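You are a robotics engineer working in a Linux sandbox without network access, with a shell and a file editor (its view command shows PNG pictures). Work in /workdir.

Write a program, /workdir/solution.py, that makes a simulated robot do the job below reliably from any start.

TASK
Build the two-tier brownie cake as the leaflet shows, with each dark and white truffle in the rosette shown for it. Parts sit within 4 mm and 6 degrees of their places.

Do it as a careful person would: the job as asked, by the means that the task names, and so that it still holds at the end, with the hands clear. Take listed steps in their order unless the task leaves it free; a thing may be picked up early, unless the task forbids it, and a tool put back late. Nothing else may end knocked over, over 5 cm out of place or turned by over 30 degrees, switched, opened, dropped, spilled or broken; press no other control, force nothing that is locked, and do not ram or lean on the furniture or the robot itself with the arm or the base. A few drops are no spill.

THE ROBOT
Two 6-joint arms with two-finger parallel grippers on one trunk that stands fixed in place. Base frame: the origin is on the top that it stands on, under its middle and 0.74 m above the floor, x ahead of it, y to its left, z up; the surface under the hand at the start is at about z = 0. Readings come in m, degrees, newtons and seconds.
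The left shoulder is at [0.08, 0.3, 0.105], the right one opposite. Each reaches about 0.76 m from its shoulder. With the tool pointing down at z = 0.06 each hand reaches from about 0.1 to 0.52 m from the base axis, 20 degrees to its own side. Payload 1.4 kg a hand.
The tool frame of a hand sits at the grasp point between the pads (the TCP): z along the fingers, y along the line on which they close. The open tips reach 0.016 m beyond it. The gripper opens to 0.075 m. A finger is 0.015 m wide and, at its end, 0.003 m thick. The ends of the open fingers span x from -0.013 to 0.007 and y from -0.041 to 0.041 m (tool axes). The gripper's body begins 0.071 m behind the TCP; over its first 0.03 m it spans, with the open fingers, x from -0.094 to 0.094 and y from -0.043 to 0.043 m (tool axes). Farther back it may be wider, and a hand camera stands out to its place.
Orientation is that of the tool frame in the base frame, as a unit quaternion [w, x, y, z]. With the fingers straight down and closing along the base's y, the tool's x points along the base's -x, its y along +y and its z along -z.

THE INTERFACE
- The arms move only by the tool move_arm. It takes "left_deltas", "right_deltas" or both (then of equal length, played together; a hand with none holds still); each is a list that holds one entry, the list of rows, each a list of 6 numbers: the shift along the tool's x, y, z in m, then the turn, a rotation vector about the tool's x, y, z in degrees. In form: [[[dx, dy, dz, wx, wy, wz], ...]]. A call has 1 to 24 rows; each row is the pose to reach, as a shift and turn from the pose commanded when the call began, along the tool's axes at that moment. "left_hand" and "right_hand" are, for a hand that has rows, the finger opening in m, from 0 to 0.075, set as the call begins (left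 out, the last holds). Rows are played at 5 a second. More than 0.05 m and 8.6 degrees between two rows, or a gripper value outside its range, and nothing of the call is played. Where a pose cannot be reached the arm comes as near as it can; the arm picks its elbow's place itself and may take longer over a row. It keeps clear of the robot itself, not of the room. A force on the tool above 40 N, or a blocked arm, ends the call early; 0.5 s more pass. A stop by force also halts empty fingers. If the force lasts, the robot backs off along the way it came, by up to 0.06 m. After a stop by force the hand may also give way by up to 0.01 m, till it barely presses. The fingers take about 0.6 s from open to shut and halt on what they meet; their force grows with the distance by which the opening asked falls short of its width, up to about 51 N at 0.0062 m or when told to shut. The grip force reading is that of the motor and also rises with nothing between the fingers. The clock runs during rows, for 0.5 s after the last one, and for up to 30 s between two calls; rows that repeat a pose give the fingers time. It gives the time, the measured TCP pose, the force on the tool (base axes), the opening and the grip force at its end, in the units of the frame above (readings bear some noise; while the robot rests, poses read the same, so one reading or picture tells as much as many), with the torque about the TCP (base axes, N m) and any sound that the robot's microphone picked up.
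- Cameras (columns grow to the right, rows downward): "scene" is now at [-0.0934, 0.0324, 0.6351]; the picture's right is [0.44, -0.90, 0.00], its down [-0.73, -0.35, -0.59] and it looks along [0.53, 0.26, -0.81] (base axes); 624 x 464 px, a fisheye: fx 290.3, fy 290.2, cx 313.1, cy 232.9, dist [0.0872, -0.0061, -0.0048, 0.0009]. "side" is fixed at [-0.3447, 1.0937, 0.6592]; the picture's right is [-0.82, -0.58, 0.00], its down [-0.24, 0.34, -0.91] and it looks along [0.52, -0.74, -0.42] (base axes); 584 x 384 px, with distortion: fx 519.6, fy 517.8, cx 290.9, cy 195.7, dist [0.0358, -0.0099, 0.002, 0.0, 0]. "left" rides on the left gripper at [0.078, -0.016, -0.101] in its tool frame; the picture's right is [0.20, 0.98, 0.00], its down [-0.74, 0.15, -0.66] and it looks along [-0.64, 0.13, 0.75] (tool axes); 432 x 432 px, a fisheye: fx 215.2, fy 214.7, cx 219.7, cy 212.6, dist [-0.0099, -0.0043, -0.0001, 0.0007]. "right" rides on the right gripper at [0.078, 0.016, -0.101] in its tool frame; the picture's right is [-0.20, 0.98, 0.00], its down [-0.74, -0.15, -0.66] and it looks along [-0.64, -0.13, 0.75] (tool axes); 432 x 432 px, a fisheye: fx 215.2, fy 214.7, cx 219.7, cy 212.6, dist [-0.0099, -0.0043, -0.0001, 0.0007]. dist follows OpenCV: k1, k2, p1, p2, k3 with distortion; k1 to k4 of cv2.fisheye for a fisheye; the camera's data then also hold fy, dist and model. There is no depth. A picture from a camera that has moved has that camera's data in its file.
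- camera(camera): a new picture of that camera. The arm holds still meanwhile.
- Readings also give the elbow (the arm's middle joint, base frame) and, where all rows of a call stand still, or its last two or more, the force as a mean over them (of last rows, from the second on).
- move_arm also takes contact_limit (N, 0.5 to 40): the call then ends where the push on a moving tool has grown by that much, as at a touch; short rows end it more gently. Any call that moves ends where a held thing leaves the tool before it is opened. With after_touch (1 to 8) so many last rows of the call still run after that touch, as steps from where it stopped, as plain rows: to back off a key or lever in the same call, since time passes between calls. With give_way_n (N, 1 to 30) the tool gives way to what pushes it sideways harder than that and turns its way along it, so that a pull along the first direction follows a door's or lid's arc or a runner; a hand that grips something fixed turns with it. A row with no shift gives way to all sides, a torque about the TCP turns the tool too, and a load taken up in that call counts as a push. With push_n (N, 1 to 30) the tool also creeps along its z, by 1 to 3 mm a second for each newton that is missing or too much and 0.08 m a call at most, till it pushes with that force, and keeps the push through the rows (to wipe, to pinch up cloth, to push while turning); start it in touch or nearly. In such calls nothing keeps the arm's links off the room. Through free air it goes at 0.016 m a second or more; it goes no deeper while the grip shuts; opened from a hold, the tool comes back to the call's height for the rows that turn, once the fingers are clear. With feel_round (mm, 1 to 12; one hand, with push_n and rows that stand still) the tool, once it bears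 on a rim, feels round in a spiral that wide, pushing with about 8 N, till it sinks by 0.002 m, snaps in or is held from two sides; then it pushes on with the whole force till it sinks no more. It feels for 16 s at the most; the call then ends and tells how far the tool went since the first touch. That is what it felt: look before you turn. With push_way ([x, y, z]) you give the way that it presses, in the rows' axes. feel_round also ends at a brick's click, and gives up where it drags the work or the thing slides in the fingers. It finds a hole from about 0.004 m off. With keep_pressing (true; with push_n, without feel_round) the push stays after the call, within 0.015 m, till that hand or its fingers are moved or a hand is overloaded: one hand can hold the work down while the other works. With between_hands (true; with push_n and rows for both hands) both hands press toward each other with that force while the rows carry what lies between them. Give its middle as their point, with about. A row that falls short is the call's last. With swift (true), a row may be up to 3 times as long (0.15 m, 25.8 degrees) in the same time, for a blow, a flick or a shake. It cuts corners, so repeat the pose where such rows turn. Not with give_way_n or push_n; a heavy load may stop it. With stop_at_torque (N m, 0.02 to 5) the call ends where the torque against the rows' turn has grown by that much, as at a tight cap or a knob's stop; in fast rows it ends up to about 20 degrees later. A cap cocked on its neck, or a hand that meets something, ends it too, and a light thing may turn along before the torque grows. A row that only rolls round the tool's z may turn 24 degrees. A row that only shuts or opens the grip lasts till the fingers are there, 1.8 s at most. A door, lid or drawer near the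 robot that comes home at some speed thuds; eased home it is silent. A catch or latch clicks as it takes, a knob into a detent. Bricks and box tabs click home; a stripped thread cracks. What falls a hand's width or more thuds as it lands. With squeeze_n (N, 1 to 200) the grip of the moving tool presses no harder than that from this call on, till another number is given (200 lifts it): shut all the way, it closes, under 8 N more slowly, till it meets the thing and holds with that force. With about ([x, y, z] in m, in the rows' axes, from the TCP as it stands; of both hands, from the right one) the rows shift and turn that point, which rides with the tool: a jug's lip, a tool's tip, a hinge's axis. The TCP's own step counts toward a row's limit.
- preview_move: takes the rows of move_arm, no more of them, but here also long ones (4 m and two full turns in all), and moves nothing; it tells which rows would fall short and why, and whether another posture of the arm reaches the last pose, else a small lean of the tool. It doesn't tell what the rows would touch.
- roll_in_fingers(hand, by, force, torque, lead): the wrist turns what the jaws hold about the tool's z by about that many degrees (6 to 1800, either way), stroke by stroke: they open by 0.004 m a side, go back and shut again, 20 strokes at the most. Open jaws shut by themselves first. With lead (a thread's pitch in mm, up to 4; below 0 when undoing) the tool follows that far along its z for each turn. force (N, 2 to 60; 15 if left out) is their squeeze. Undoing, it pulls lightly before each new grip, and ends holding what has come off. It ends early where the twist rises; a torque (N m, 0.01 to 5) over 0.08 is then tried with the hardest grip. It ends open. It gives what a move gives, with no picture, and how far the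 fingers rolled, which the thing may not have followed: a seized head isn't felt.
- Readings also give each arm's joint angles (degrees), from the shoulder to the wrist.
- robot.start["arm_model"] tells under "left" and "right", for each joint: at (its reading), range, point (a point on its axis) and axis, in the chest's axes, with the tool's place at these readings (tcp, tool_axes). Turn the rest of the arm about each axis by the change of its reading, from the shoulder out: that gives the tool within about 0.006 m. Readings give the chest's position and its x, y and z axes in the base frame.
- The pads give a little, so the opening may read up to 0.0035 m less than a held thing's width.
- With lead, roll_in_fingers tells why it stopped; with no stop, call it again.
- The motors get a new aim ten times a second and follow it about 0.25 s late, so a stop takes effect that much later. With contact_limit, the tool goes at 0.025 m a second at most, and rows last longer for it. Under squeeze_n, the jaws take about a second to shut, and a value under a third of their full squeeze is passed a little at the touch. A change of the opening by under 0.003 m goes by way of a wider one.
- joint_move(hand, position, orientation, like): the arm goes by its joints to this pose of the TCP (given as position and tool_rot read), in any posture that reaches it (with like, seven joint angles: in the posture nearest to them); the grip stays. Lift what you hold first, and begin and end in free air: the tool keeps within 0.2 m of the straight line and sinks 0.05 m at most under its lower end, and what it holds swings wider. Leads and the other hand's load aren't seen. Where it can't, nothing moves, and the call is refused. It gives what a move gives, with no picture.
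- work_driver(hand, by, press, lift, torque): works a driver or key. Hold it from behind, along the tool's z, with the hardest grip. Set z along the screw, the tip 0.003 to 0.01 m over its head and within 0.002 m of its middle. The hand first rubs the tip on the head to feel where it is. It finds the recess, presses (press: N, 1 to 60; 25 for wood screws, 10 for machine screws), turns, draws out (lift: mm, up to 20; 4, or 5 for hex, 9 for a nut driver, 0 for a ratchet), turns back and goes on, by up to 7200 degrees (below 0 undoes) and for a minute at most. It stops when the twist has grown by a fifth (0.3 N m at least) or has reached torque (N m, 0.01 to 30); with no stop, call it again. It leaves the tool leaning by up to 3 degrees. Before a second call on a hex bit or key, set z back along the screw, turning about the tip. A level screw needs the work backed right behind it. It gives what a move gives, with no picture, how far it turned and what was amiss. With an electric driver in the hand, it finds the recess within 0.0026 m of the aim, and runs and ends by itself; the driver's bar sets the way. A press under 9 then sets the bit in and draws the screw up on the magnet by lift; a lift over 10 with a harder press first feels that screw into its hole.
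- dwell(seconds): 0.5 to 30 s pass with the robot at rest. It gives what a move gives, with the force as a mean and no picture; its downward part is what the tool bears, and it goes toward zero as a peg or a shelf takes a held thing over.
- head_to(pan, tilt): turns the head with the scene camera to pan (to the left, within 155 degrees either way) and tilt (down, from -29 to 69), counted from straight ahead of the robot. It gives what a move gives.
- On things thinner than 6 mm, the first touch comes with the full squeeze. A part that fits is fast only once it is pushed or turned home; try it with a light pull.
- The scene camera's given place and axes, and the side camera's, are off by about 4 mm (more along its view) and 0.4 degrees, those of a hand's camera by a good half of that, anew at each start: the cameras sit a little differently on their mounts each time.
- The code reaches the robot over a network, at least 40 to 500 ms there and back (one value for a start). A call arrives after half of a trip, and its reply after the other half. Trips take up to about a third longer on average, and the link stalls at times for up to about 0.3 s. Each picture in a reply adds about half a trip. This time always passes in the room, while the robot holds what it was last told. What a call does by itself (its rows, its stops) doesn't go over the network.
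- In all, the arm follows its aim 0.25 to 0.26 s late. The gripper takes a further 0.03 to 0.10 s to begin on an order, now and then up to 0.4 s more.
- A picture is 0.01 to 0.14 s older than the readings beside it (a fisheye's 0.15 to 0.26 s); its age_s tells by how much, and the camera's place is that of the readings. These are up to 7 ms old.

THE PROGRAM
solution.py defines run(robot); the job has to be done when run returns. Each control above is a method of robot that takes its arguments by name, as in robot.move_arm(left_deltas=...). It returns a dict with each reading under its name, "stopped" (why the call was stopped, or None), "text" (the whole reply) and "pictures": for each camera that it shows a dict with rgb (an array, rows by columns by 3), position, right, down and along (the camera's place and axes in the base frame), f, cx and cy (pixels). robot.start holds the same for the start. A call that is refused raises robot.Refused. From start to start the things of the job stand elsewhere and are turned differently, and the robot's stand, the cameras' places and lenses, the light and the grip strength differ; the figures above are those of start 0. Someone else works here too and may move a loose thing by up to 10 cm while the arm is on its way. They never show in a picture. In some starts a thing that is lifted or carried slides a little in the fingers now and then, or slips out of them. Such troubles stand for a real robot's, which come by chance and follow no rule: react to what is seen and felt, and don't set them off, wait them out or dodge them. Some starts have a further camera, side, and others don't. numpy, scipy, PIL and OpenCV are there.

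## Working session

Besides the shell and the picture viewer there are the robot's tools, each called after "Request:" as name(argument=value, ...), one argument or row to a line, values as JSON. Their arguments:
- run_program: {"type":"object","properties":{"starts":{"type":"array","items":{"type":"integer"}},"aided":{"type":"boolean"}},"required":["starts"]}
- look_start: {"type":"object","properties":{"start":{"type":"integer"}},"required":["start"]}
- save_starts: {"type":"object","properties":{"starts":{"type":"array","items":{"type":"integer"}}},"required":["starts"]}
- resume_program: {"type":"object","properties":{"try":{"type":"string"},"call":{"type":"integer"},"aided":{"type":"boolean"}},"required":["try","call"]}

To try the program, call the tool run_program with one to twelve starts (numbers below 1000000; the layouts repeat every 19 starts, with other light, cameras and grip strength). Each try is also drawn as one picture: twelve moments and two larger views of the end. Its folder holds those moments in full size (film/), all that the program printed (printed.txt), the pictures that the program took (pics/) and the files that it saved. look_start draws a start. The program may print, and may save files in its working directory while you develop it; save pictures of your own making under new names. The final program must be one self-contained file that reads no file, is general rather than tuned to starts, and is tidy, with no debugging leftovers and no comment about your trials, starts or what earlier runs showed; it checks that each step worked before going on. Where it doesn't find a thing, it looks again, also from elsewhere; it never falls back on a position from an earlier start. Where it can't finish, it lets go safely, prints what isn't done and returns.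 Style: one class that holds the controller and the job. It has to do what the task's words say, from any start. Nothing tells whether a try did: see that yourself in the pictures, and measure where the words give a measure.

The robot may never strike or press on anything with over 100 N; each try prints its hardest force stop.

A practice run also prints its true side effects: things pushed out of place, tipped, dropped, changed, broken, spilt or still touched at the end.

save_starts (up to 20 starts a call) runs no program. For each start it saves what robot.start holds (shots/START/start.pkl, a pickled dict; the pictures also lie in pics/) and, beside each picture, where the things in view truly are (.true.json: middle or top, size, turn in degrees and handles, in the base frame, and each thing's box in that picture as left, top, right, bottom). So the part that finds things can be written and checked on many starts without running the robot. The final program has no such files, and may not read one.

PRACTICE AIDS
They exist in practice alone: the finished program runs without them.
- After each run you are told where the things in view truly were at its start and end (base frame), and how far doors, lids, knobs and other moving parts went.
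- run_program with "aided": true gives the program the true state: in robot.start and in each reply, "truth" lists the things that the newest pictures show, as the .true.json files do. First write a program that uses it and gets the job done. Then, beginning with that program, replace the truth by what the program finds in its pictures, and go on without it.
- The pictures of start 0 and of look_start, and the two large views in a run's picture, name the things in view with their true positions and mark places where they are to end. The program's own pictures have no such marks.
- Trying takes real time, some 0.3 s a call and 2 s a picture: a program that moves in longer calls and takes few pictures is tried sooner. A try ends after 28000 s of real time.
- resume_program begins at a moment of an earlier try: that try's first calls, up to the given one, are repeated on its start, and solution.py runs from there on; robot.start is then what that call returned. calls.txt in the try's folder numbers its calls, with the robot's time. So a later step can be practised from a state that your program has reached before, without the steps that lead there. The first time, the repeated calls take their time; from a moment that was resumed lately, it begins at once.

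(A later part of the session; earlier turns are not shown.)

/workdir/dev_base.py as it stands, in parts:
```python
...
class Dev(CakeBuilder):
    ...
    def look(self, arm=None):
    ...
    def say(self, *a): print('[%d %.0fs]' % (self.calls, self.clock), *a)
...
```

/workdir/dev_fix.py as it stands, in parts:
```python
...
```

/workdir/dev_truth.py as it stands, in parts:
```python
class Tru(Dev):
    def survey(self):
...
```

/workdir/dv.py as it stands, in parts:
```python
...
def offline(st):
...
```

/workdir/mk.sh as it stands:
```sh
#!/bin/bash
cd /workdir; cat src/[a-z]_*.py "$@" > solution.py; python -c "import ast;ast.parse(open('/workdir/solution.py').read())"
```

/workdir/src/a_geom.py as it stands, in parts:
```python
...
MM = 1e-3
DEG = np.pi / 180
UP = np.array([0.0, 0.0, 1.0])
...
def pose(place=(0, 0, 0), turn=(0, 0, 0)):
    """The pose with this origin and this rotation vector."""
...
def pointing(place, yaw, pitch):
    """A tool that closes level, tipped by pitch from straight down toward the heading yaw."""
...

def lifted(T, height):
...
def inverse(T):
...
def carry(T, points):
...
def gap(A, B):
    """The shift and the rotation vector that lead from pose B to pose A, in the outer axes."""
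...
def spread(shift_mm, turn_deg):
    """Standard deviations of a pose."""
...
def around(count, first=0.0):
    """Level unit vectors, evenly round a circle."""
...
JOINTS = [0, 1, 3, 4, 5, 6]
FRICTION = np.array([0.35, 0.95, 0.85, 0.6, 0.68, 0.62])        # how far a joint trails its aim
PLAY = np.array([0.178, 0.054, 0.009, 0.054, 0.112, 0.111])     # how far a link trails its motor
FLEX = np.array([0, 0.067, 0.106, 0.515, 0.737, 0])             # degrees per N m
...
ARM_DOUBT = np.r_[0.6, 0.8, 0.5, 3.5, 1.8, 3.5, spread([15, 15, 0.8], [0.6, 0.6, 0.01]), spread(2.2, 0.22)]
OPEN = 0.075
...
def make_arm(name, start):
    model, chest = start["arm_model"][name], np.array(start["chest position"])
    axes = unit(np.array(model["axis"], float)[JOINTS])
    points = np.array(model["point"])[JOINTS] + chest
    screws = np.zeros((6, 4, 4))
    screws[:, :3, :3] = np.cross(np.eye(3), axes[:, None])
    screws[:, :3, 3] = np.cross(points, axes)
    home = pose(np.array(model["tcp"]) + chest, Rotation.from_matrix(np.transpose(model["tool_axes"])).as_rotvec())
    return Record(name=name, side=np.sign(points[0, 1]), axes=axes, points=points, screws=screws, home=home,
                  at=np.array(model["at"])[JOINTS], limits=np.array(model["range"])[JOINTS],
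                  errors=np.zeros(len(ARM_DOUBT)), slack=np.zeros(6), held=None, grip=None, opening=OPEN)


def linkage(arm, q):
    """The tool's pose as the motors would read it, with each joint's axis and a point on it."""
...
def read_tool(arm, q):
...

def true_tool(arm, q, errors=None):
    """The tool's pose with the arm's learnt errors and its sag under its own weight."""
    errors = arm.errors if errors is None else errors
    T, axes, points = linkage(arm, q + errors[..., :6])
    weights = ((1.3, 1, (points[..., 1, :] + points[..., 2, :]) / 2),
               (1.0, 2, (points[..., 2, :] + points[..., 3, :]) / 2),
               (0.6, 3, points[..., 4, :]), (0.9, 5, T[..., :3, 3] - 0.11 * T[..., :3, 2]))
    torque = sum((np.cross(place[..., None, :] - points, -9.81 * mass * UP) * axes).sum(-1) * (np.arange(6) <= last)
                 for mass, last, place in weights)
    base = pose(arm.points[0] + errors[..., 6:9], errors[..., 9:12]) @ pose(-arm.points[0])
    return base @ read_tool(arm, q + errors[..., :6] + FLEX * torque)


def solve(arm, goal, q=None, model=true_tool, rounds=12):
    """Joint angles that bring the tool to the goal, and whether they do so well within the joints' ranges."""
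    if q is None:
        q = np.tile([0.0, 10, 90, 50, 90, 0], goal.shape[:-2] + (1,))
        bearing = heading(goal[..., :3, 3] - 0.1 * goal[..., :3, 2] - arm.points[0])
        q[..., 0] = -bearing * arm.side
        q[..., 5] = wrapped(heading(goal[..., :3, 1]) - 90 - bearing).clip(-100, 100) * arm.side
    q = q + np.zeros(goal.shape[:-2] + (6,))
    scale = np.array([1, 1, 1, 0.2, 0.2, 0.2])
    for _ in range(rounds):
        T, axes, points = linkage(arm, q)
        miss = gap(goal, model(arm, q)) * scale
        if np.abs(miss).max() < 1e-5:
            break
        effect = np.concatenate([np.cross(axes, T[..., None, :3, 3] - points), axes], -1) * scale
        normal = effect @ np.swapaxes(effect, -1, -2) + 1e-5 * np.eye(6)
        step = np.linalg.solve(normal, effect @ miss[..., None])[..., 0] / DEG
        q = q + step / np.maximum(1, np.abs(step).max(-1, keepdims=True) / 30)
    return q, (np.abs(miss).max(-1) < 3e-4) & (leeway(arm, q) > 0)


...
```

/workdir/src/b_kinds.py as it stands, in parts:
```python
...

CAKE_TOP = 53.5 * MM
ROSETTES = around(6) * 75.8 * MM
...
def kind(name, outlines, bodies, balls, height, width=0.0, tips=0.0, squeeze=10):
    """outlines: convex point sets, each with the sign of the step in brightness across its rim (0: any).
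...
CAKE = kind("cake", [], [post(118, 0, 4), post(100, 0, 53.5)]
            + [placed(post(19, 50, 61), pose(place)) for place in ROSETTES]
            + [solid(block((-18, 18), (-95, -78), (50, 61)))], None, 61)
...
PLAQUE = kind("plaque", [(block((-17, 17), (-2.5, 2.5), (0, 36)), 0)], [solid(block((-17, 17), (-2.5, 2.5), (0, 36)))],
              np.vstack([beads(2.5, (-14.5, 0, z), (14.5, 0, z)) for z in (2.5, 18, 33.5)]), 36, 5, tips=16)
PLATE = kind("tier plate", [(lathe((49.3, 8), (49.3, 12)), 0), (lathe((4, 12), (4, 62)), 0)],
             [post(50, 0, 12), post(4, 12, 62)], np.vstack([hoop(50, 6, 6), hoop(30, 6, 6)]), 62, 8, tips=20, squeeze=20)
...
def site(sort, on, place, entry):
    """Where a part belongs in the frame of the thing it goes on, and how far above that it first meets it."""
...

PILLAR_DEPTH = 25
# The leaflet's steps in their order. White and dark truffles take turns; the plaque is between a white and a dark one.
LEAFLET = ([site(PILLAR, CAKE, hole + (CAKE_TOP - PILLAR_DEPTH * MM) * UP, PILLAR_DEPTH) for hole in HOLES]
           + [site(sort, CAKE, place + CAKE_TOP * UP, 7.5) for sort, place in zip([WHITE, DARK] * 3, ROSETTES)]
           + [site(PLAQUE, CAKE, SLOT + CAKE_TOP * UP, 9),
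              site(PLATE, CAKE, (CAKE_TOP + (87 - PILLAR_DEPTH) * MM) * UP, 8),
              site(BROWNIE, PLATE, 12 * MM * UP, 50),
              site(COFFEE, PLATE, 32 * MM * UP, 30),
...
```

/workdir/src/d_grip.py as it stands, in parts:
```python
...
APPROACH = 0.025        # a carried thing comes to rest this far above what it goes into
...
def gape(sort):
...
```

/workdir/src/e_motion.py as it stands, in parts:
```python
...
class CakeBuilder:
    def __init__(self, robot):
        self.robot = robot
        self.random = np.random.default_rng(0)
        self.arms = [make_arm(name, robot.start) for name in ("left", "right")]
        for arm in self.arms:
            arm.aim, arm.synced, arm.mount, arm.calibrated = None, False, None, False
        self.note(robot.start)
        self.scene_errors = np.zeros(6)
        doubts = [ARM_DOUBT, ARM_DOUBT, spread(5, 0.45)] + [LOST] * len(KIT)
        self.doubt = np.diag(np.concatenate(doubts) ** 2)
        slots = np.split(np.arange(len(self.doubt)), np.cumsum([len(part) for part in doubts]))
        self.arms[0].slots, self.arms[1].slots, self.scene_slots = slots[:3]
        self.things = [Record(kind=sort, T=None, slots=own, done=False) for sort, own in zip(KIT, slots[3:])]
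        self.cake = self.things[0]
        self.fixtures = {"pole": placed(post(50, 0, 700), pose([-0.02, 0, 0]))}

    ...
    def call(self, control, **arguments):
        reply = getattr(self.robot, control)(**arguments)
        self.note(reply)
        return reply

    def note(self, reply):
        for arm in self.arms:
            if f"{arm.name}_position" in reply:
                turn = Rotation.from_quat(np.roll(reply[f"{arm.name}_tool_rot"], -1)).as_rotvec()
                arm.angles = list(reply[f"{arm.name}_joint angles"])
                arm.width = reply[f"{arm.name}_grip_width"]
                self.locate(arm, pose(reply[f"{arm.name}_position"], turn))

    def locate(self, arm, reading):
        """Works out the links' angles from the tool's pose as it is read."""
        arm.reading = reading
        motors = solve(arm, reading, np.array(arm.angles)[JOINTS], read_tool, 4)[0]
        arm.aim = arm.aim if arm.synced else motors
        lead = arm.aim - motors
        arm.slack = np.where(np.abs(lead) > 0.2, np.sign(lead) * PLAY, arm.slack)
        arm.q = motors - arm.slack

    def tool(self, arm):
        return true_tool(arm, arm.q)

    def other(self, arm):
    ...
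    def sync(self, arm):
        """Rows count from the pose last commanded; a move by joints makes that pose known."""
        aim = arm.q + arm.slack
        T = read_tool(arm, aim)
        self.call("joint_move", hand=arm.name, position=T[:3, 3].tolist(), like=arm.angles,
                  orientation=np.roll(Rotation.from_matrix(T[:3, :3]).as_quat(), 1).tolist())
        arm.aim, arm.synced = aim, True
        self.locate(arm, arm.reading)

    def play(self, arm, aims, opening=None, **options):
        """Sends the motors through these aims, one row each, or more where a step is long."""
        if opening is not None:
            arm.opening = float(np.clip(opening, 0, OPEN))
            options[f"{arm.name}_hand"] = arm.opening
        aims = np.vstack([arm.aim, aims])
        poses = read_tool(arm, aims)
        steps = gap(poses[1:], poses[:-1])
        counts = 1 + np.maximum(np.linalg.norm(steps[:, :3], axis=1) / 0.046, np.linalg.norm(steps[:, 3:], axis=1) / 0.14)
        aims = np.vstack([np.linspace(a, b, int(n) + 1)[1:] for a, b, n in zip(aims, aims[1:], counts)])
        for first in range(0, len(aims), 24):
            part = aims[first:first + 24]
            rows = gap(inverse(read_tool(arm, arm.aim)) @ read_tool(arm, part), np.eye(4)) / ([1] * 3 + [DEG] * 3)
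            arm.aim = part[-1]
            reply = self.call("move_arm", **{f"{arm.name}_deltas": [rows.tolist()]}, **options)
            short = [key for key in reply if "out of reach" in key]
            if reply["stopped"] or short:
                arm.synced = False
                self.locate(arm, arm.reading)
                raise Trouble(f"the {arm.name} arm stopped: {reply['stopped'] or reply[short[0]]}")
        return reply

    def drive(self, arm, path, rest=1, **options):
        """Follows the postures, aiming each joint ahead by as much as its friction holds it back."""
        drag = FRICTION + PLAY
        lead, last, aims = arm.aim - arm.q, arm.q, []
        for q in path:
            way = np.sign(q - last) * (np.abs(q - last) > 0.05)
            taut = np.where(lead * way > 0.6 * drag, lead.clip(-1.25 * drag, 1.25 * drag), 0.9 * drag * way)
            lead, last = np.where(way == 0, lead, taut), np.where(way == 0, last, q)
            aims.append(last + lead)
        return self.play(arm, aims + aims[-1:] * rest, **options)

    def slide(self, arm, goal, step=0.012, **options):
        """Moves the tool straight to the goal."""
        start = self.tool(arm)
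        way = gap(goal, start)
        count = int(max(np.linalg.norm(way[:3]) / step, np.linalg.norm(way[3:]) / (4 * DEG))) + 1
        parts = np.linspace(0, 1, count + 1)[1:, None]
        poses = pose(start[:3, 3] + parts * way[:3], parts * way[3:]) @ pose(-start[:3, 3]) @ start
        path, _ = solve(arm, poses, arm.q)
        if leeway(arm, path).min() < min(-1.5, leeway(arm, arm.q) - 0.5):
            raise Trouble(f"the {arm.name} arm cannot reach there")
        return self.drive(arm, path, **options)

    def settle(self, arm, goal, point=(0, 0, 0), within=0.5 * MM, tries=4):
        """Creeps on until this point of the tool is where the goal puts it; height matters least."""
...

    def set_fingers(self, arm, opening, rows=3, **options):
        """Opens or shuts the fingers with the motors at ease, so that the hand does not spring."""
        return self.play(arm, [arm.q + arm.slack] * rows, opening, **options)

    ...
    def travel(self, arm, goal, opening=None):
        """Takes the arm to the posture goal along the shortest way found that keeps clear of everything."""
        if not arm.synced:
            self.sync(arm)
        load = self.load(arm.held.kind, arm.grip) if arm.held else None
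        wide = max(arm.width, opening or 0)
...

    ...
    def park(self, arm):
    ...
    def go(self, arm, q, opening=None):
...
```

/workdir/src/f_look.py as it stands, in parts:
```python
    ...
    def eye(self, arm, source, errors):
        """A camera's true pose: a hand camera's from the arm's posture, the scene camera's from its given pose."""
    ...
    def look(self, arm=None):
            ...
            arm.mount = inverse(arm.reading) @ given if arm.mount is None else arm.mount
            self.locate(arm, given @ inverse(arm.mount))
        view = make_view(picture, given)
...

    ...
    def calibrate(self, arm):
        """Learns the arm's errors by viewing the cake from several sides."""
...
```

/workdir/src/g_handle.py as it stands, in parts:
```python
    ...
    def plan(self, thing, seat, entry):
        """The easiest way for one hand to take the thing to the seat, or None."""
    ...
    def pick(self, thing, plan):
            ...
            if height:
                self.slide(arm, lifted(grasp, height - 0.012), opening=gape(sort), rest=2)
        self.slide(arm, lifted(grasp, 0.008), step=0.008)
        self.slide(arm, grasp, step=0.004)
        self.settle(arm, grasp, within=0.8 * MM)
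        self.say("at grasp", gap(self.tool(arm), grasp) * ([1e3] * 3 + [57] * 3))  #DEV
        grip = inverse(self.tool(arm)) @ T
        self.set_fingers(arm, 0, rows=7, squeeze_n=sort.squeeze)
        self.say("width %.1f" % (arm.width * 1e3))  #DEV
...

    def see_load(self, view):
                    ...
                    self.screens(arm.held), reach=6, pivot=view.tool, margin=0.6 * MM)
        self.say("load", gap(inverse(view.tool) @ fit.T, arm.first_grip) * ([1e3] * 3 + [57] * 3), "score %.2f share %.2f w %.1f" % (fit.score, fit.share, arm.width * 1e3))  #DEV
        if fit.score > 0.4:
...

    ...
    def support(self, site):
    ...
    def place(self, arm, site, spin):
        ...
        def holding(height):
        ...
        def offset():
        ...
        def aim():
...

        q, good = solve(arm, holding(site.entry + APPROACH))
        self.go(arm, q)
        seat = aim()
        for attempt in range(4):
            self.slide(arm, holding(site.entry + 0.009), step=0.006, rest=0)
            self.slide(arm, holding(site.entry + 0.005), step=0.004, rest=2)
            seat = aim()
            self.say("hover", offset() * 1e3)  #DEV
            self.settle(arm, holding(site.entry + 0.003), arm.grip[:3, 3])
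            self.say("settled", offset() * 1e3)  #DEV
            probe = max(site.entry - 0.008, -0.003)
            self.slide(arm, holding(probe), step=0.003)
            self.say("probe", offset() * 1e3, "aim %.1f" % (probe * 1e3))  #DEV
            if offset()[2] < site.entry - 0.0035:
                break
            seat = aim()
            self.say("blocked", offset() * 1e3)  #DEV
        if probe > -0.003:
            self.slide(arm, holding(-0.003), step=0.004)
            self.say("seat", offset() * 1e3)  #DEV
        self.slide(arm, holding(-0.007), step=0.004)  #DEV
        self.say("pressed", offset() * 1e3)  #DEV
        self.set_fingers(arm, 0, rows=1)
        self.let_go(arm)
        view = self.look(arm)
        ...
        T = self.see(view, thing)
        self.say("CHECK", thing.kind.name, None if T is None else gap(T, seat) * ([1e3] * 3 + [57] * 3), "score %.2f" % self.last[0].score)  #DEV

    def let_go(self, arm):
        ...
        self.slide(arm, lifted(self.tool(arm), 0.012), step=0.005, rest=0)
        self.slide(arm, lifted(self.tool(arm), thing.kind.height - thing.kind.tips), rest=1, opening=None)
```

```bash
cd /workdir; python - <<'E'
import re
def sub(f,a,b,n=1):
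    s=open(f).read(); assert a in s,(f,a); open(f,'w').write(s.replace(a,b) if n==0 else s.replace(a,b,n))
A='src/a_geom.py'
sub(A,'PLAY = np.array([0.178, 0.054, 0.009, 0.054, 0.112, 0.111])','PLAY = np.array([0.19, 0.06, 0.02, 0.05, 0.12, 0.11])   ')
sub(A,'errors=np.zeros(len(ARM_DOUBT)), slack=np.zeros(6), held=None, grip=None, opening=OPEN)',
 '''errors=np.zeros(len(ARM_DOUBT)), friction=FRICTION.copy(), sag=np.zeros(6), way=np.zeros(6),
                  q=np.array(start[f"{name}_joint angles"])[JOINTS], aim=None, synced=False, mount=None,
                  calibrated=False, held=None, grip=None, opening=OPEN)''')
sub(A,'''def true_tool(''','''def levers(arm, q, point=(0, 0, 0)):
    """How far a point of the tool shifts and the tool turns for a degree of each joint."""
    T, axes, points = linkage(arm, q)
    return np.concatenate([np.cross(axes, carry(T, np.array([point])) - points), axes], -1) * DEG


def true_tool(''')
sub(A,'''        T, axes, points = linkage(arm, q)
        miss = gap(goal, model(arm, q)) * scale''','''        miss = gap(goal, model(arm, q)) * scale''')
sub(A,'''        effect = np.concatenate([np.cross(axes, T[..., None, :3, 3] - points), axes], -1) * scale
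''','''        effect = levers(arm, q) / DEG * scale
''')
M='src/e_motion.py'
s=open(M).read()
i=s.index('    def note(self'); j=s.index('    def tool(self')
s=s[:i]+'''    def note(self, reply):
        """Takes the motors' angles from the joint readings, refined by the tool's pose; both are rounded."""
        for arm in self.arms:
            if f"{arm.name}_position" in reply:
                turn = Rotation.from_quat(np.roll(reply[f"{arm.name}_tool_rot"], -1)).as_rotvec()
                arm.reading = pose(reply[f"{arm.name}_position"], turn)
                arm.angles, arm.width = list(reply[f"{arm.name}_joint angles"]), reply[f"{arm.name}_grip_width"]
                angles, grain = np.array(arm.angles)[JOINTS], spread(0.05, 0.035)
                effect, miss = levers(arm, angles) / grain, gap(arm.reading, read_tool(arm, angles)) / grain
                self.locate(arm, angles + np.linalg.solve(effect @ effect.T + np.eye(6) / 0.04 ** 2, effect @ miss))

    def locate(self, arm, motors):
        """The links follow the motors only once the play between them is taken up."""
        arm.motors = motors
        arm.aim = arm.aim if arm.synced else motors
        arm.q = arm.q.clip(motors - PLAY, motors + PLAY)

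'''+s[j:]
s=s.replace('''        for arm in self.arms:
            arm.aim, arm.synced, arm.mount, arm.calibrated = None, False, None, False
''','')
s=s.replace('''        aim = arm.q + arm.slack
        T = read_tool(arm, aim)''','''        aim = arm.motors
        T = read_tool(arm, aim)''').replace('''        arm.aim, arm.synced = aim, True
        self.locate(arm, arm.reading)
''','''        arm.aim, arm.synced = aim, True
''').replace('''            arm.aim = part[-1]
            reply''','''            for arm.aim in part:
                arm.q = arm.q.clip(arm.aim - 2 * FRICTION - PLAY, arm.aim + 2 * FRICTION + PLAY)
            reply''').replace('''                arm.synced = False
                self.locate(arm, arm.reading)
''','''                arm.aim, arm.synced = arm.motors, False
''')
s=s.replace('''            for arm.aim in part:
                arm.q = arm.q.clip(arm.aim - 2 * FRICTION - PLAY, arm.aim + 2 * FRICTION + PLAY)
''','''            for aim in part:
                arm.aim, arm.q = aim, arm.q.clip(aim - 2 * FRICTION - PLAY, aim + 2 * FRICTION + PLAY)
''')
i=s.index('    def drive(self'); j=s.index('    def slide(self')
s=s[:i]+'''    def drive(self, arm, path, rest=3, **options):
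        """Follows the postures, aiming each joint ahead by as much as its friction has lately held it back."""
        if not arm.synced:
            self.sync(arm)
        before, last, aims = arm.motors, arm.q, [arm.aim]
        for q in path:
            moving = np.abs(q - last) > 0.05
            arm.way, last = np.where(moving, np.sign(q - last), arm.way), np.where(moving, q, last)
            aims.append(np.where(moving, last + arm.sag + arm.way * (arm.friction + PLAY), aims[-1]))
        self.play(arm, aims[1:] + aims[-1:] * rest, **options)
        sliding = ((arm.motors - before) * arm.way > 0.15) & (rest > 1)
        lag = (arm.aim - arm.motors - arm.sag - arm.way * arm.friction).clip(-0.3, 0.3) * sliding
        arm.sag = (arm.sag + 0.25 * lag).clip(-0.5, 0.5)
        arm.friction = (arm.friction + 0.15 * lag * arm.way).clip(0.6 * FRICTION, 1.5 * FRICTION)

'''+s[j:]
i=s.index('    def settle(self'); j=s.index('    def set_fingers(self')
s=s[:i]+'''    def line_up(self, arm, goal, point, turn_deg, height):
        """Creeps on, that high over the goal, until lowering the shoulder alone takes this point of the tool there.

        A joint that starts jerks, the more so if it has to turn back; so as few of them move as will do.
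        """
        grain = spread(0.4, [1.2, 1.2, turn_deg])
        choices = np.array([(a, 1, *b) for a, *b in product((0, 1), repeat=5)])
        for _ in range(6):
            T, effect = self.tool(arm), levers(arm, arm.q, point) / grain
            miss = np.r_[(carry(goal, point[None]) - carry(T, point[None]))[0], gap(goal, T)[3:]] / grain
            steps = miss @ np.linalg.pinv(effect * choices[..., None])
            jerks = np.where(steps * arm.way > 0, 0.06, 0.09 + PLAY / 4) * choices * [1, 0, 1, 1, 1, 1]
            best = (((miss - steps @ effect) ** 2).sum(1) + jerks ** 2 @ (effect ** 2).sum(1)).argmin()
            self.say("  lu", (miss - miss[2] / effect[1, 2] * effect[1]) * grain * ([1e3] * 3 + [57] * 3), "h %.1f" % (-miss[2] * .4), steps[best])  #DEV
            if best == 0:
                break
            step = steps[best]
            step[1] += height / grain[2] / effect[1, 2]
            step[1] *= abs(step[1]) > 0.25
            self.drive(arm, [arm.q + step])

    def sink(self, arm, point, z):
        """Lowers this point of the tool to the height z by the shoulder alone, which does not stray sideways."""
        drop = z - carry(self.tool(arm), point[None])[0, 2]
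        step = np.eye(6)[1] * drop / levers(arm, arm.q, point)[1, 2]
        self.drive(arm, np.linspace(arm.q, arm.q + step, int(abs(drop) / 0.003) + 2)[1:])

'''+s[j:]
s=s.replace('''return self.play(arm, [arm.q + arm.slack] * rows, opening, **options)''','''if not arm.synced:
            self.sync(arm)
        self.play(arm, [arm.motors + arm.sag] * rows, opening, **options)''')
s=s.replace('''        if not arm.synced:
            self.sync(arm)
        load =''','''        load =''').replace('''        return reply

    def drive''','''
    def drive''').replace('return self.drive(arm, path, **options)','self.drive(arm, path, **options)')
open(M,'w').write(s)
sub('src/f_look.py','self.locate(arm, given @ inverse(arm.mount))','self.locate(arm, solve(arm, given @ inverse(arm.mount), arm.motors, read_tool, 3)[0])')
K='src/b_kinds.py'
sub(K,'CAKE_TOP = 53.5 * MM','CAKE_TOP = 52 * MM')
sub(K,'PILLAR_DEPTH = 25','PILLAR_DEPTH = 35.5')
sub(K,'site(PLATE, CAKE, (CAKE_TOP + (87 - PILLAR_DEPTH) * MM) * UP, 8)','site(PLATE, CAKE, 102 * MM * UP, 9.5)')
E
grep -n "slack\|settle" src/*.py dev_*.py; sed -n 40,100p src/e_motion.py
```

```text
src/g_handle.py:65:        self.settle(arm, grasp, within=0.8 * MM)
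src/g_handle.py:120:            self.settle(arm, holding(site.entry + 0.003), arm.grip[:3, 3])
src/g_handle.py:121:            self.say("settled", offset() * 1e3)  #DEV

    def locate(self, arm, motors):
        """The links follow the motors only once the play between them is taken up."""
        arm.motors = motors
        arm.aim = arm.aim if arm.synced else motors
        arm.q = arm.q.clip(motors - PLAY, motors + PLAY)

    def tool(self, arm):
        return true_tool(arm, arm.q)

    def other(self, arm):
        return self.arms[arm is self.arms[0]]

    # -------------------------------------------------------------- moving

    def sync(self, arm):
        """Rows count from the pose last commanded; a move by joints makes that pose known."""
        aim = arm.motors
        T = read_tool(arm, aim)
        self.call("joint_move", hand=arm.name, position=T[:3, 3].tolist(), like=arm.angles,
                  orientation=np.roll(Rotation.from_matrix(T[:3, :3]).as_quat(), 1).tolist())
        arm.aim, arm.synced = aim, True

    def play(self, arm, aims, opening=None, **options):
        """Sends the motors through these aims, one row each, or more where a step is long."""
        if opening is not None:
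            arm.opening = float(np.clip(opening, 0, OPEN))
            options[f"{arm.name}_hand"] = arm.opening
        aims = np.vstack([arm.aim, aims])
        poses = read_tool(arm, aims)
        steps = gap(poses[1:], poses[:-1])
        counts = 1 + np.maximum(np.linalg.norm(steps[:, :3], axis=1) / 0.046, np.linalg.norm(steps[:, 3:], axis=1) / 0.14)
        aims = np.vstack([np.linspace(a, b, int(n) + 1)[1:] for a, b, n in zip(aims, aims[1:], counts)])
        for first in range(0, len(aims), 24):
            part = aims[first:first + 24]
            rows = gap(inverse(read_tool(arm, arm.aim)) @ read_tool(arm, part), np.eye(4)) / ([1] * 3 + [DEG] * 3)
            for aim in part:
                arm.aim, arm.q = aim, arm.q.clip(aim - 2 * FRICTION - PLAY, aim + 2 * FRICTION + PLAY)
            reply = self.call("move_arm", **{f"{arm.name}_deltas": [rows.tolist()]}, **options)
            short = [key for key in reply if "out of reach" in key]
            if reply["stopped"] or short:
                arm.aim, arm.synced = arm.motors, False
                raise Trouble(f"the {arm.name} arm stopped: {reply['stopped'] or reply[short[0]]}")

    def drive(self, arm, path, rest=3, **options):
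        """Follows the postures, aiming each joint ahead by as much as its friction has lately held it back."""
        if not arm.synced:
            self.sync(arm)
        before, last, aims = arm.motors, arm.q, [arm.aim]
        for q in path:
            moving = np.abs(q - last) > 0.05
            arm.way, last = np.where(moving, np.sign(q - last), arm.way), np.where(moving, q, last)
            aims.append(np.where(moving, last + arm.sag + arm.way * (arm.friction + PLAY), aims[-1]))
        self.play(arm, aims[1:] + aims[-1:] * rest, **options)
        sliding = ((arm.motors - before) * arm.way > 0.15) & (rest > 1)
        lag = (arm.aim - arm.motors - arm.sag - arm.way * arm.friction).clip(-0.3, 0.3) * sliding
        arm.sag = (arm.sag + 0.25 * lag).clip(-0.5, 0.5)
        arm.friction = (arm.friction + 0.15 * lag * arm.way).clip(0.6 * FRICTION, 1.5 * FRICTION)

    def slide(self, arm, goal, step=0.012, **options):
        """Moves the tool straight to the goal."""
```

```bash
cd /workdir; python - <<'E'
G='src/g_handle.py'
s=open(G).read()
s=s.replace('''        self.slide(arm, lifted(grasp, 0.008), step=0.008)
        self.slide(arm, grasp, step=0.004)
        self.settle(arm, grasp, within=0.8 * MM)
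''','''        self.slide(arm, lifted(grasp, 0.008), step=0.008)
        for _ in range(3):
            self.slide(arm, grasp, step=0.004)
            if np.abs(gap(self.tool(arm), grasp)[:3]).max() < 1.2 * MM:
                break
''').replace('opening=gape(sort), rest=2)','opening=gape(sort))')
i=s.index('        q, good = solve(arm, holding(site.entry + APPROACH))'); j=s.index('        self.set_fingers(arm, 0, rows=1)')
s=s[:i]+'''        q, good = solve(arm, holding(site.entry + APPROACH))
        self.go(arm, q)
        seat = aim()
        for nudge in np.vstack([np.zeros((2, 3)), around(3) * 1.5 * MM, around(3, 60) * 2.5 * MM]):
            self.slide(arm, holding(site.entry + 0.006), step=0.005)
            seat = aim()
            self.say("hover", offset() * 1e3)  #DEV
            self.line_up(arm, pose(nudge) @ holding(site.entry - 0.003), arm.grip[:3, 3], 1.5 if site.kind is PLAQUE else 8, 0.007)
            self.sink(arm, arm.grip[:3, 3], seat[2, 3] + site.entry - 0.007)
            self.say("sunk", offset() * 1e3)  #DEV
            stalls = 0
            while stalls < 2 and offset()[2] < site.entry - 0.0025 and offset()[2] > -0.002:
                height = offset()[2]
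                self.slide(arm, holding(max(height - 0.007, -0.005)), step=0.0035)
                self.say("  down", offset() * 1e3)  #DEV
                stalls = stalls + 1 if height - offset()[2] < 0.002 else 0
                if stalls and offset()[2] < 0.004:
                    break
            if offset()[2] < (0.004 if site.entry < 0.012 else 0.008):
                break
            self.say("blocked", offset() * 1e3)  #DEV
'''+s[j:]
s=s.replace('''        self.set_fingers(arm, 0, rows=1)
''','''        self.say("seat", offset() * 1e3)  #DEV
        self.set_fingers(arm, 0, rows=1)
''').replace('thing.kind.height - thing.kind.tips), rest=1, opening=None)','thing.kind.height - thing.kind.tips))')
s=s.replace('''"score %.2f share %.2f w %.1f" % (fit.score, fit.share, arm.width * 1e3))''','''"score %.2f share %.2f w %.1f" % (fit.score, fit.share, arm.width * 1e3), self.versus(arm.held.kind, fit.T))''')
s=s.replace('''"score %.2f" % self.last[0].score)  #DEV''','''"score %.2f" % self.last[0].score, self.versus(thing.kind, seat))  #DEV''')
open(G,'w').write(s)
E
cat >> dev_base.py <<'E'
def _versus(self, sort, T):
    c = T[:3, 3] + T[:3, 2] * sort.height / 2; C = [t for k, _, t in self.truth if k is sort]
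    if not C: return ''
    t = min(C, key=lambda t: np.linalg.norm(c - t['centre'])); return 'TRUE %s tilt %s' % (((t['centre'] - c) * 1e3).round(0), t['tilt'])
Dev.versus = _versus
E
cat > x2.py <<'E'
class Exp(Tru):
    def job(self):
        self.survey()
        for site in LEAFLET:
          for tries in range(2):
            try:
                seat = self.support(site).T @ site.T
                P = [(self.plan(t, seat, site.entry), t) for t in self.things if t.kind is site.kind and not t.done and t.T is not None]
                P = [p for p in P if p[0]]
                if not P: self.say('NO PLAN', site.kind.name); break
                p, t = min(P, key=lambda p: p[0].cost)
                if not p.arm.calibrated:
                    self.calibrate(p.arm); p = self.plan(t, self.support(site).T @ site.T, site.entry)
                self.say('===', site.kind.name, p.arm.name, 'pitch', p.pitch, 'cost %.1f' % p.cost, p.above)
                self.pick(t, p)
                if site.kind is PLATE:
                    o = self.other(p.arm); self.travel(p.arm, solve(p.arm, pointing([.33, .11, .28], -70, 85))[0]); self.travel(o, solve(o, pointing([.31, -.08, .25], 65, 55))[0]); self.look(o); self.look(p.arm)
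                self.place(p.arm, site, p.spin); break
            except Trouble as e:
                self.say('TROUBLE', e)
                for a in self.arms:
                    if a.held: return
                self.survey()
        for a in self.arms: self.park(a)
E
python - <<'E'
from dv import *
b=offline(0)
print(solve(b.arms[0], pointing([.33, .11, .28], -70, 85)), solve(b.arms[1], pointing([.31, -.08, .25], 65, 55)))
E
./mk.sh dev_base.py dev_fix.py dev_truth.py x2.py; cat fake.py; python fake.py 0 | tail -20
```

```text
(array([ 10.032, -28.816, 128.48 ,  -1.267,  30.358,  -8.57 ]), np.True_) (array([ 30.428, -18.334, 104.325,  42.945,  62.252, -21.568]), np.True_)
# crude offline stand-in to catch coding errors: perfect kinematics with dead band, black pictures
import sys,pickle; exec(open('/workdir/solution.py').read())
import tl
class Fake:
    class Refused(Exception): pass
    def __init__(s,n):
        s.start=tl.load(n); s.start['truth']=tl.truth(n); s.A={h:make_arm(h,s.start) for h in('left','right')}; s.q={h:np.array(s.start[h+'_joint angles'])[JOINTS] for h in s.A}; s.aim=dict(s.q); s.w={h:.075 for h in s.A}; s.t=0
        s.m={h:inverse(read_tool(s.A[h],s.q[h]))@camera_pose(s.start['pictures'][h]) for h in s.A}
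    def rep(s):
        r=dict(stopped=None,time_s=s.t)
        for h in s.A:
            T=read_tool(s.A[h],s.q[h]); r[h+'_position']=T[:3,3]; r[h+'_tool_rot']=np.roll(Rotation.from_matrix(T[:3,:3]).as_quat(),1); r[h+'_joint angles']=np.insert(s.q[h],2,0).tolist(); r[h+'_grip_width']=s.w[h]
        return r
    def to(s,h,T):
        s.aim[h]=solve(s.A[h],T,s.aim[h],read_tool)[0]; s.q[h]=s.q[h].clip(s.aim[h]-FRICTION,s.aim[h]+FRICTION); s.t+=.2
    def joint_move(s,hand,position,orientation,like): s.to(hand,pose(position,Rotation.from_quat(np.roll(orientation,-1)).as_rotvec())); return s.rep()
    def head_to(s,**k): return s.rep()
    def move_arm(s,**k):
        for h in s.A:
            if h+'_deltas' in k:
                T=read_tool(s.A[h],s.aim[h]); s.w[h]=k.get(h+'_hand',s.w[h])
                for r in k[h+'_deltas'][0]: s.to(h,T@pose(r[:3],np.array(r[3:])*DEG))
        return s.rep()
    def camera(s,camera):
        p=dict(s.start['pictures'][camera])
        if camera!='scene': T=read_tool(s.A[camera],s.q[camera])@s.m[camera]; p.update(position=T[:3,3],right=T[:3,0],down=T[:3,1],along=T[:3,2])
        return dict(pictures={camera:p},truth=s.start['truth'])
if __name__=='__main__':
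    import os; os.chdir('/tmp'); run(Fake(int(sys.argv[1])))
[1709 3749s] scene cak:0.98 pil:0.00 pil:0.00 pil:0.74 whi:0.62 dar:1.00 whi:0.75 dar:1.00 whi:0.67 dar:1.00 pla:1.00 tie:1.00 bro:0.54 cof:0.87 ice:0.93 can:1.00
[1709 3749s] === candle right pitch 8.0 cost 1.5 [ 20.569  16.715  85.146  69.733  86.847 -23.791]
[1712 3755s] see candle None score 0.03 share 0.66 chi -1
[1712 3755s] TROUBLE the candle is not where it was
[1715 3762s] scene cak:0.98 pil:0.00 pil:0.00 pil:0.68 whi:0.62 dar:1.00 whi:0.75 dar:1.00 whi:0.67 dar:1.00 pla:1.00 tie:1.00 bro:0.54 cof:0.92 ice:0.93 can:1.00
[1721 3780s] scene cak:0.98 pil:0.00 pil:0.00 pil:0.74 whi:0.69 dar:1.00 whi:0.75 dar:1.00 whi:0.67 dar:1.00 pla:1.00 tie:1.00 bro:0.54 cof:0.87 ice:0.93 can:1.00
[1729 3802s] scene cak:0.98 pil:0.00 pil:0.00 pil:0.74 whi:0.69 dar:1.00 whi:0.75 dar:1.00 whi:0.67 dar:1.00 pla:1.00 tie:1.00 bro:0.54 cof:0.87 ice:0.93 can:1.00
[1737 3824s] scene cak:0.98 pil:0.00 pil:0.00 pil:0.74 whi:0.69 dar:1.00 whi:0.75 dar:1.00 whi:0.67 dar:1.00 pla:1.00 tie:1.00 bro:0.54 cof:0.87 ice:0.92 can:1.00
[1743 3841s] scene cak:0.98 pil:0.00 pil:0.00 pil:0.74 whi:0.69 dar:1.00 whi:0.75 dar:1.00 whi:0.67 dar:1.00 pla:1.00 tie:1.00 bro:0.54 cof:0.92 ice:0.93 can:1.00
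[1749 3860s] scene cak:0.98 pil:0.00 pil:0.00 pil:0.74 whi:0.69 dar:1.00 whi:0.75 dar:1.00 whi:0.67 dar:1.00 pla:1.00 tie:1.00 bro:0.54 cof:0.91 ice:0.93 can:1.00
[1755 3879s] scene cak:0.98 pil:0.00 pil:0.00 pil:0.74 whi:0.62 dar:1.00 whi:0.75 dar:1.00 whi:0.67 dar:1.00 pla:1.00 tie:1.00 bro:0.57 cof:0.91 ice:0.92 can:1.00
[1761 3894s] scene cak:0.98 pil:0.00 pil:0.00 pil:0.74 whi:0.69 dar:1.00 whi:0.75 dar:1.00 whi:0.67 dar:1.00 pla:1.00 tie:1.00 bro:0.54 cof:0.90 ice:0.93 can:1.00
[1767 3912s] scene cak:0.98 pil:0.00 pil:0.00 pil:0.74 whi:0.62 dar:1.00 whi:0.75 dar:1.00 whi:0.67 dar:1.00 pla:1.00 tie:1.00 bro:0.54 cof:0.88 ice:0.93 can:1.00
[1775 3934s] scene cak:0.98 pil:0.00 pil:0.00 pil:0.74 whi:0.62 dar:1.00 whi:0.75 dar:1.00 whi:0.67 dar:1.00 pla:1.00 tie:1.00 bro:0.54 cof:0.91 ice:0.92 can:1.00
[1783 3955s] scene cak:0.98 pil:0.00 pil:0.00 pil:0.73 whi:0.62 dar:1.00 whi:0.75 dar:1.00 whi:0.73 dar:1.00 pla:1.00 tie:1.00 bro:0.53 cof:0.92 ice:0.92 can:1.00
[1783 3955s] === candle right pitch 8.0 cost 1.5 [ 20.569  16.714  85.146  69.733  86.847 -23.792]
[1786 3962s] see candle None score 0.03 share 0.66 chi -1
[1786 3962s] TROUBLE the candle is not where it was
[1789 3968s] scene cak:0.98 pil:0.00 pil:0.00 pil:0.73 whi:0.62 dar:1.00 whi:0.75 dar:1.00 whi:0.67 dar:1.00 pla:1.00 tie:1.00 bro:0.54 cof:0.88 ice:0.93 can:1.00
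[1789 3968s] cpu 377
```

```bash
cd /workdir; ./mk.sh dev_base.py dev_fix.py dev_truth.py x2.py; grep -c line_up solution.py; sed -n '/def place(self/,/def let_go/p' src/g_handle.py
```

```text
2
    def place(self, arm, site, spin):
        thing, support = arm.held, self.support(site)
        seat = support.T @ site.T @ spin

        def holding(height):
            return lifted(seat, height) @ inverse(arm.grip)

        def offset():
            return (self.tool(arm) @ arm.grip)[:3, 3] - seat[:3, 3]

        def aim():
            view = self.look(arm)
            self.see_load(view)
            T = self.see(view, support)
            self.tell("see", support, T)  #DEV
            if T is None:
                raise Trouble(f"the {support.kind.name} is not where it was")
            return T @ site.T @ spin

        q, good = solve(arm, holding(site.entry + APPROACH))
        self.go(arm, q)
        seat = aim()
        for nudge in np.vstack([np.zeros((2, 3)), around(3) * 1.5 * MM, around(3, 60) * 2.5 * MM]):
            self.slide(arm, holding(site.entry + 0.006), step=0.005)
            seat = aim()
            self.say("hover", offset() * 1e3)  #DEV
            self.line_up(arm, pose(nudge) @ holding(site.entry - 0.003), arm.grip[:3, 3], 1.5 if site.kind is PLAQUE else 8, 0.007)
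            self.sink(arm, arm.grip[:3, 3], seat[2, 3] + site.entry - 0.007)
            self.say("sunk", offset() * 1e3)  #DEV
            stalls = 0
            while stalls < 2 and offset()[2] < site.entry - 0.0025 and offset()[2] > -0.002:
                height = offset()[2]
                self.slide(arm, holding(max(height - 0.007, -0.005)), step=0.0035)
                self.say("  down", offset() * 1e3)  #DEV
                stalls = stalls + 1 if height - offset()[2] < 0.002 else 0
                if stalls and offset()[2] < 0.004:
                    break
            if offset()[2] < (0.004 if site.entry < 0.012 else 0.008):
                break
            self.say("blocked", offset() * 1e3)  #DEV
        self.say("seat", offset() * 1e3)  #DEV
        self.set_fingers(arm, 0, rows=1)
        self.let_go(arm)
        view = self.look(arm)
        T = self.see(view, support)
        seat = seat if T is None else T @ site.T @ spin
        thing.T, thing.done = seat, True
        T = self.see(view, thing)
        self.say("CHECK", thing.kind.name, None if T is None else gap(T, seat) * ([1e3] * 3 + [57] * 3), "score %.2f" % self.last[0].score, self.versus(thing.kind, seat))  #DEV

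    def let_go(self, arm):
```

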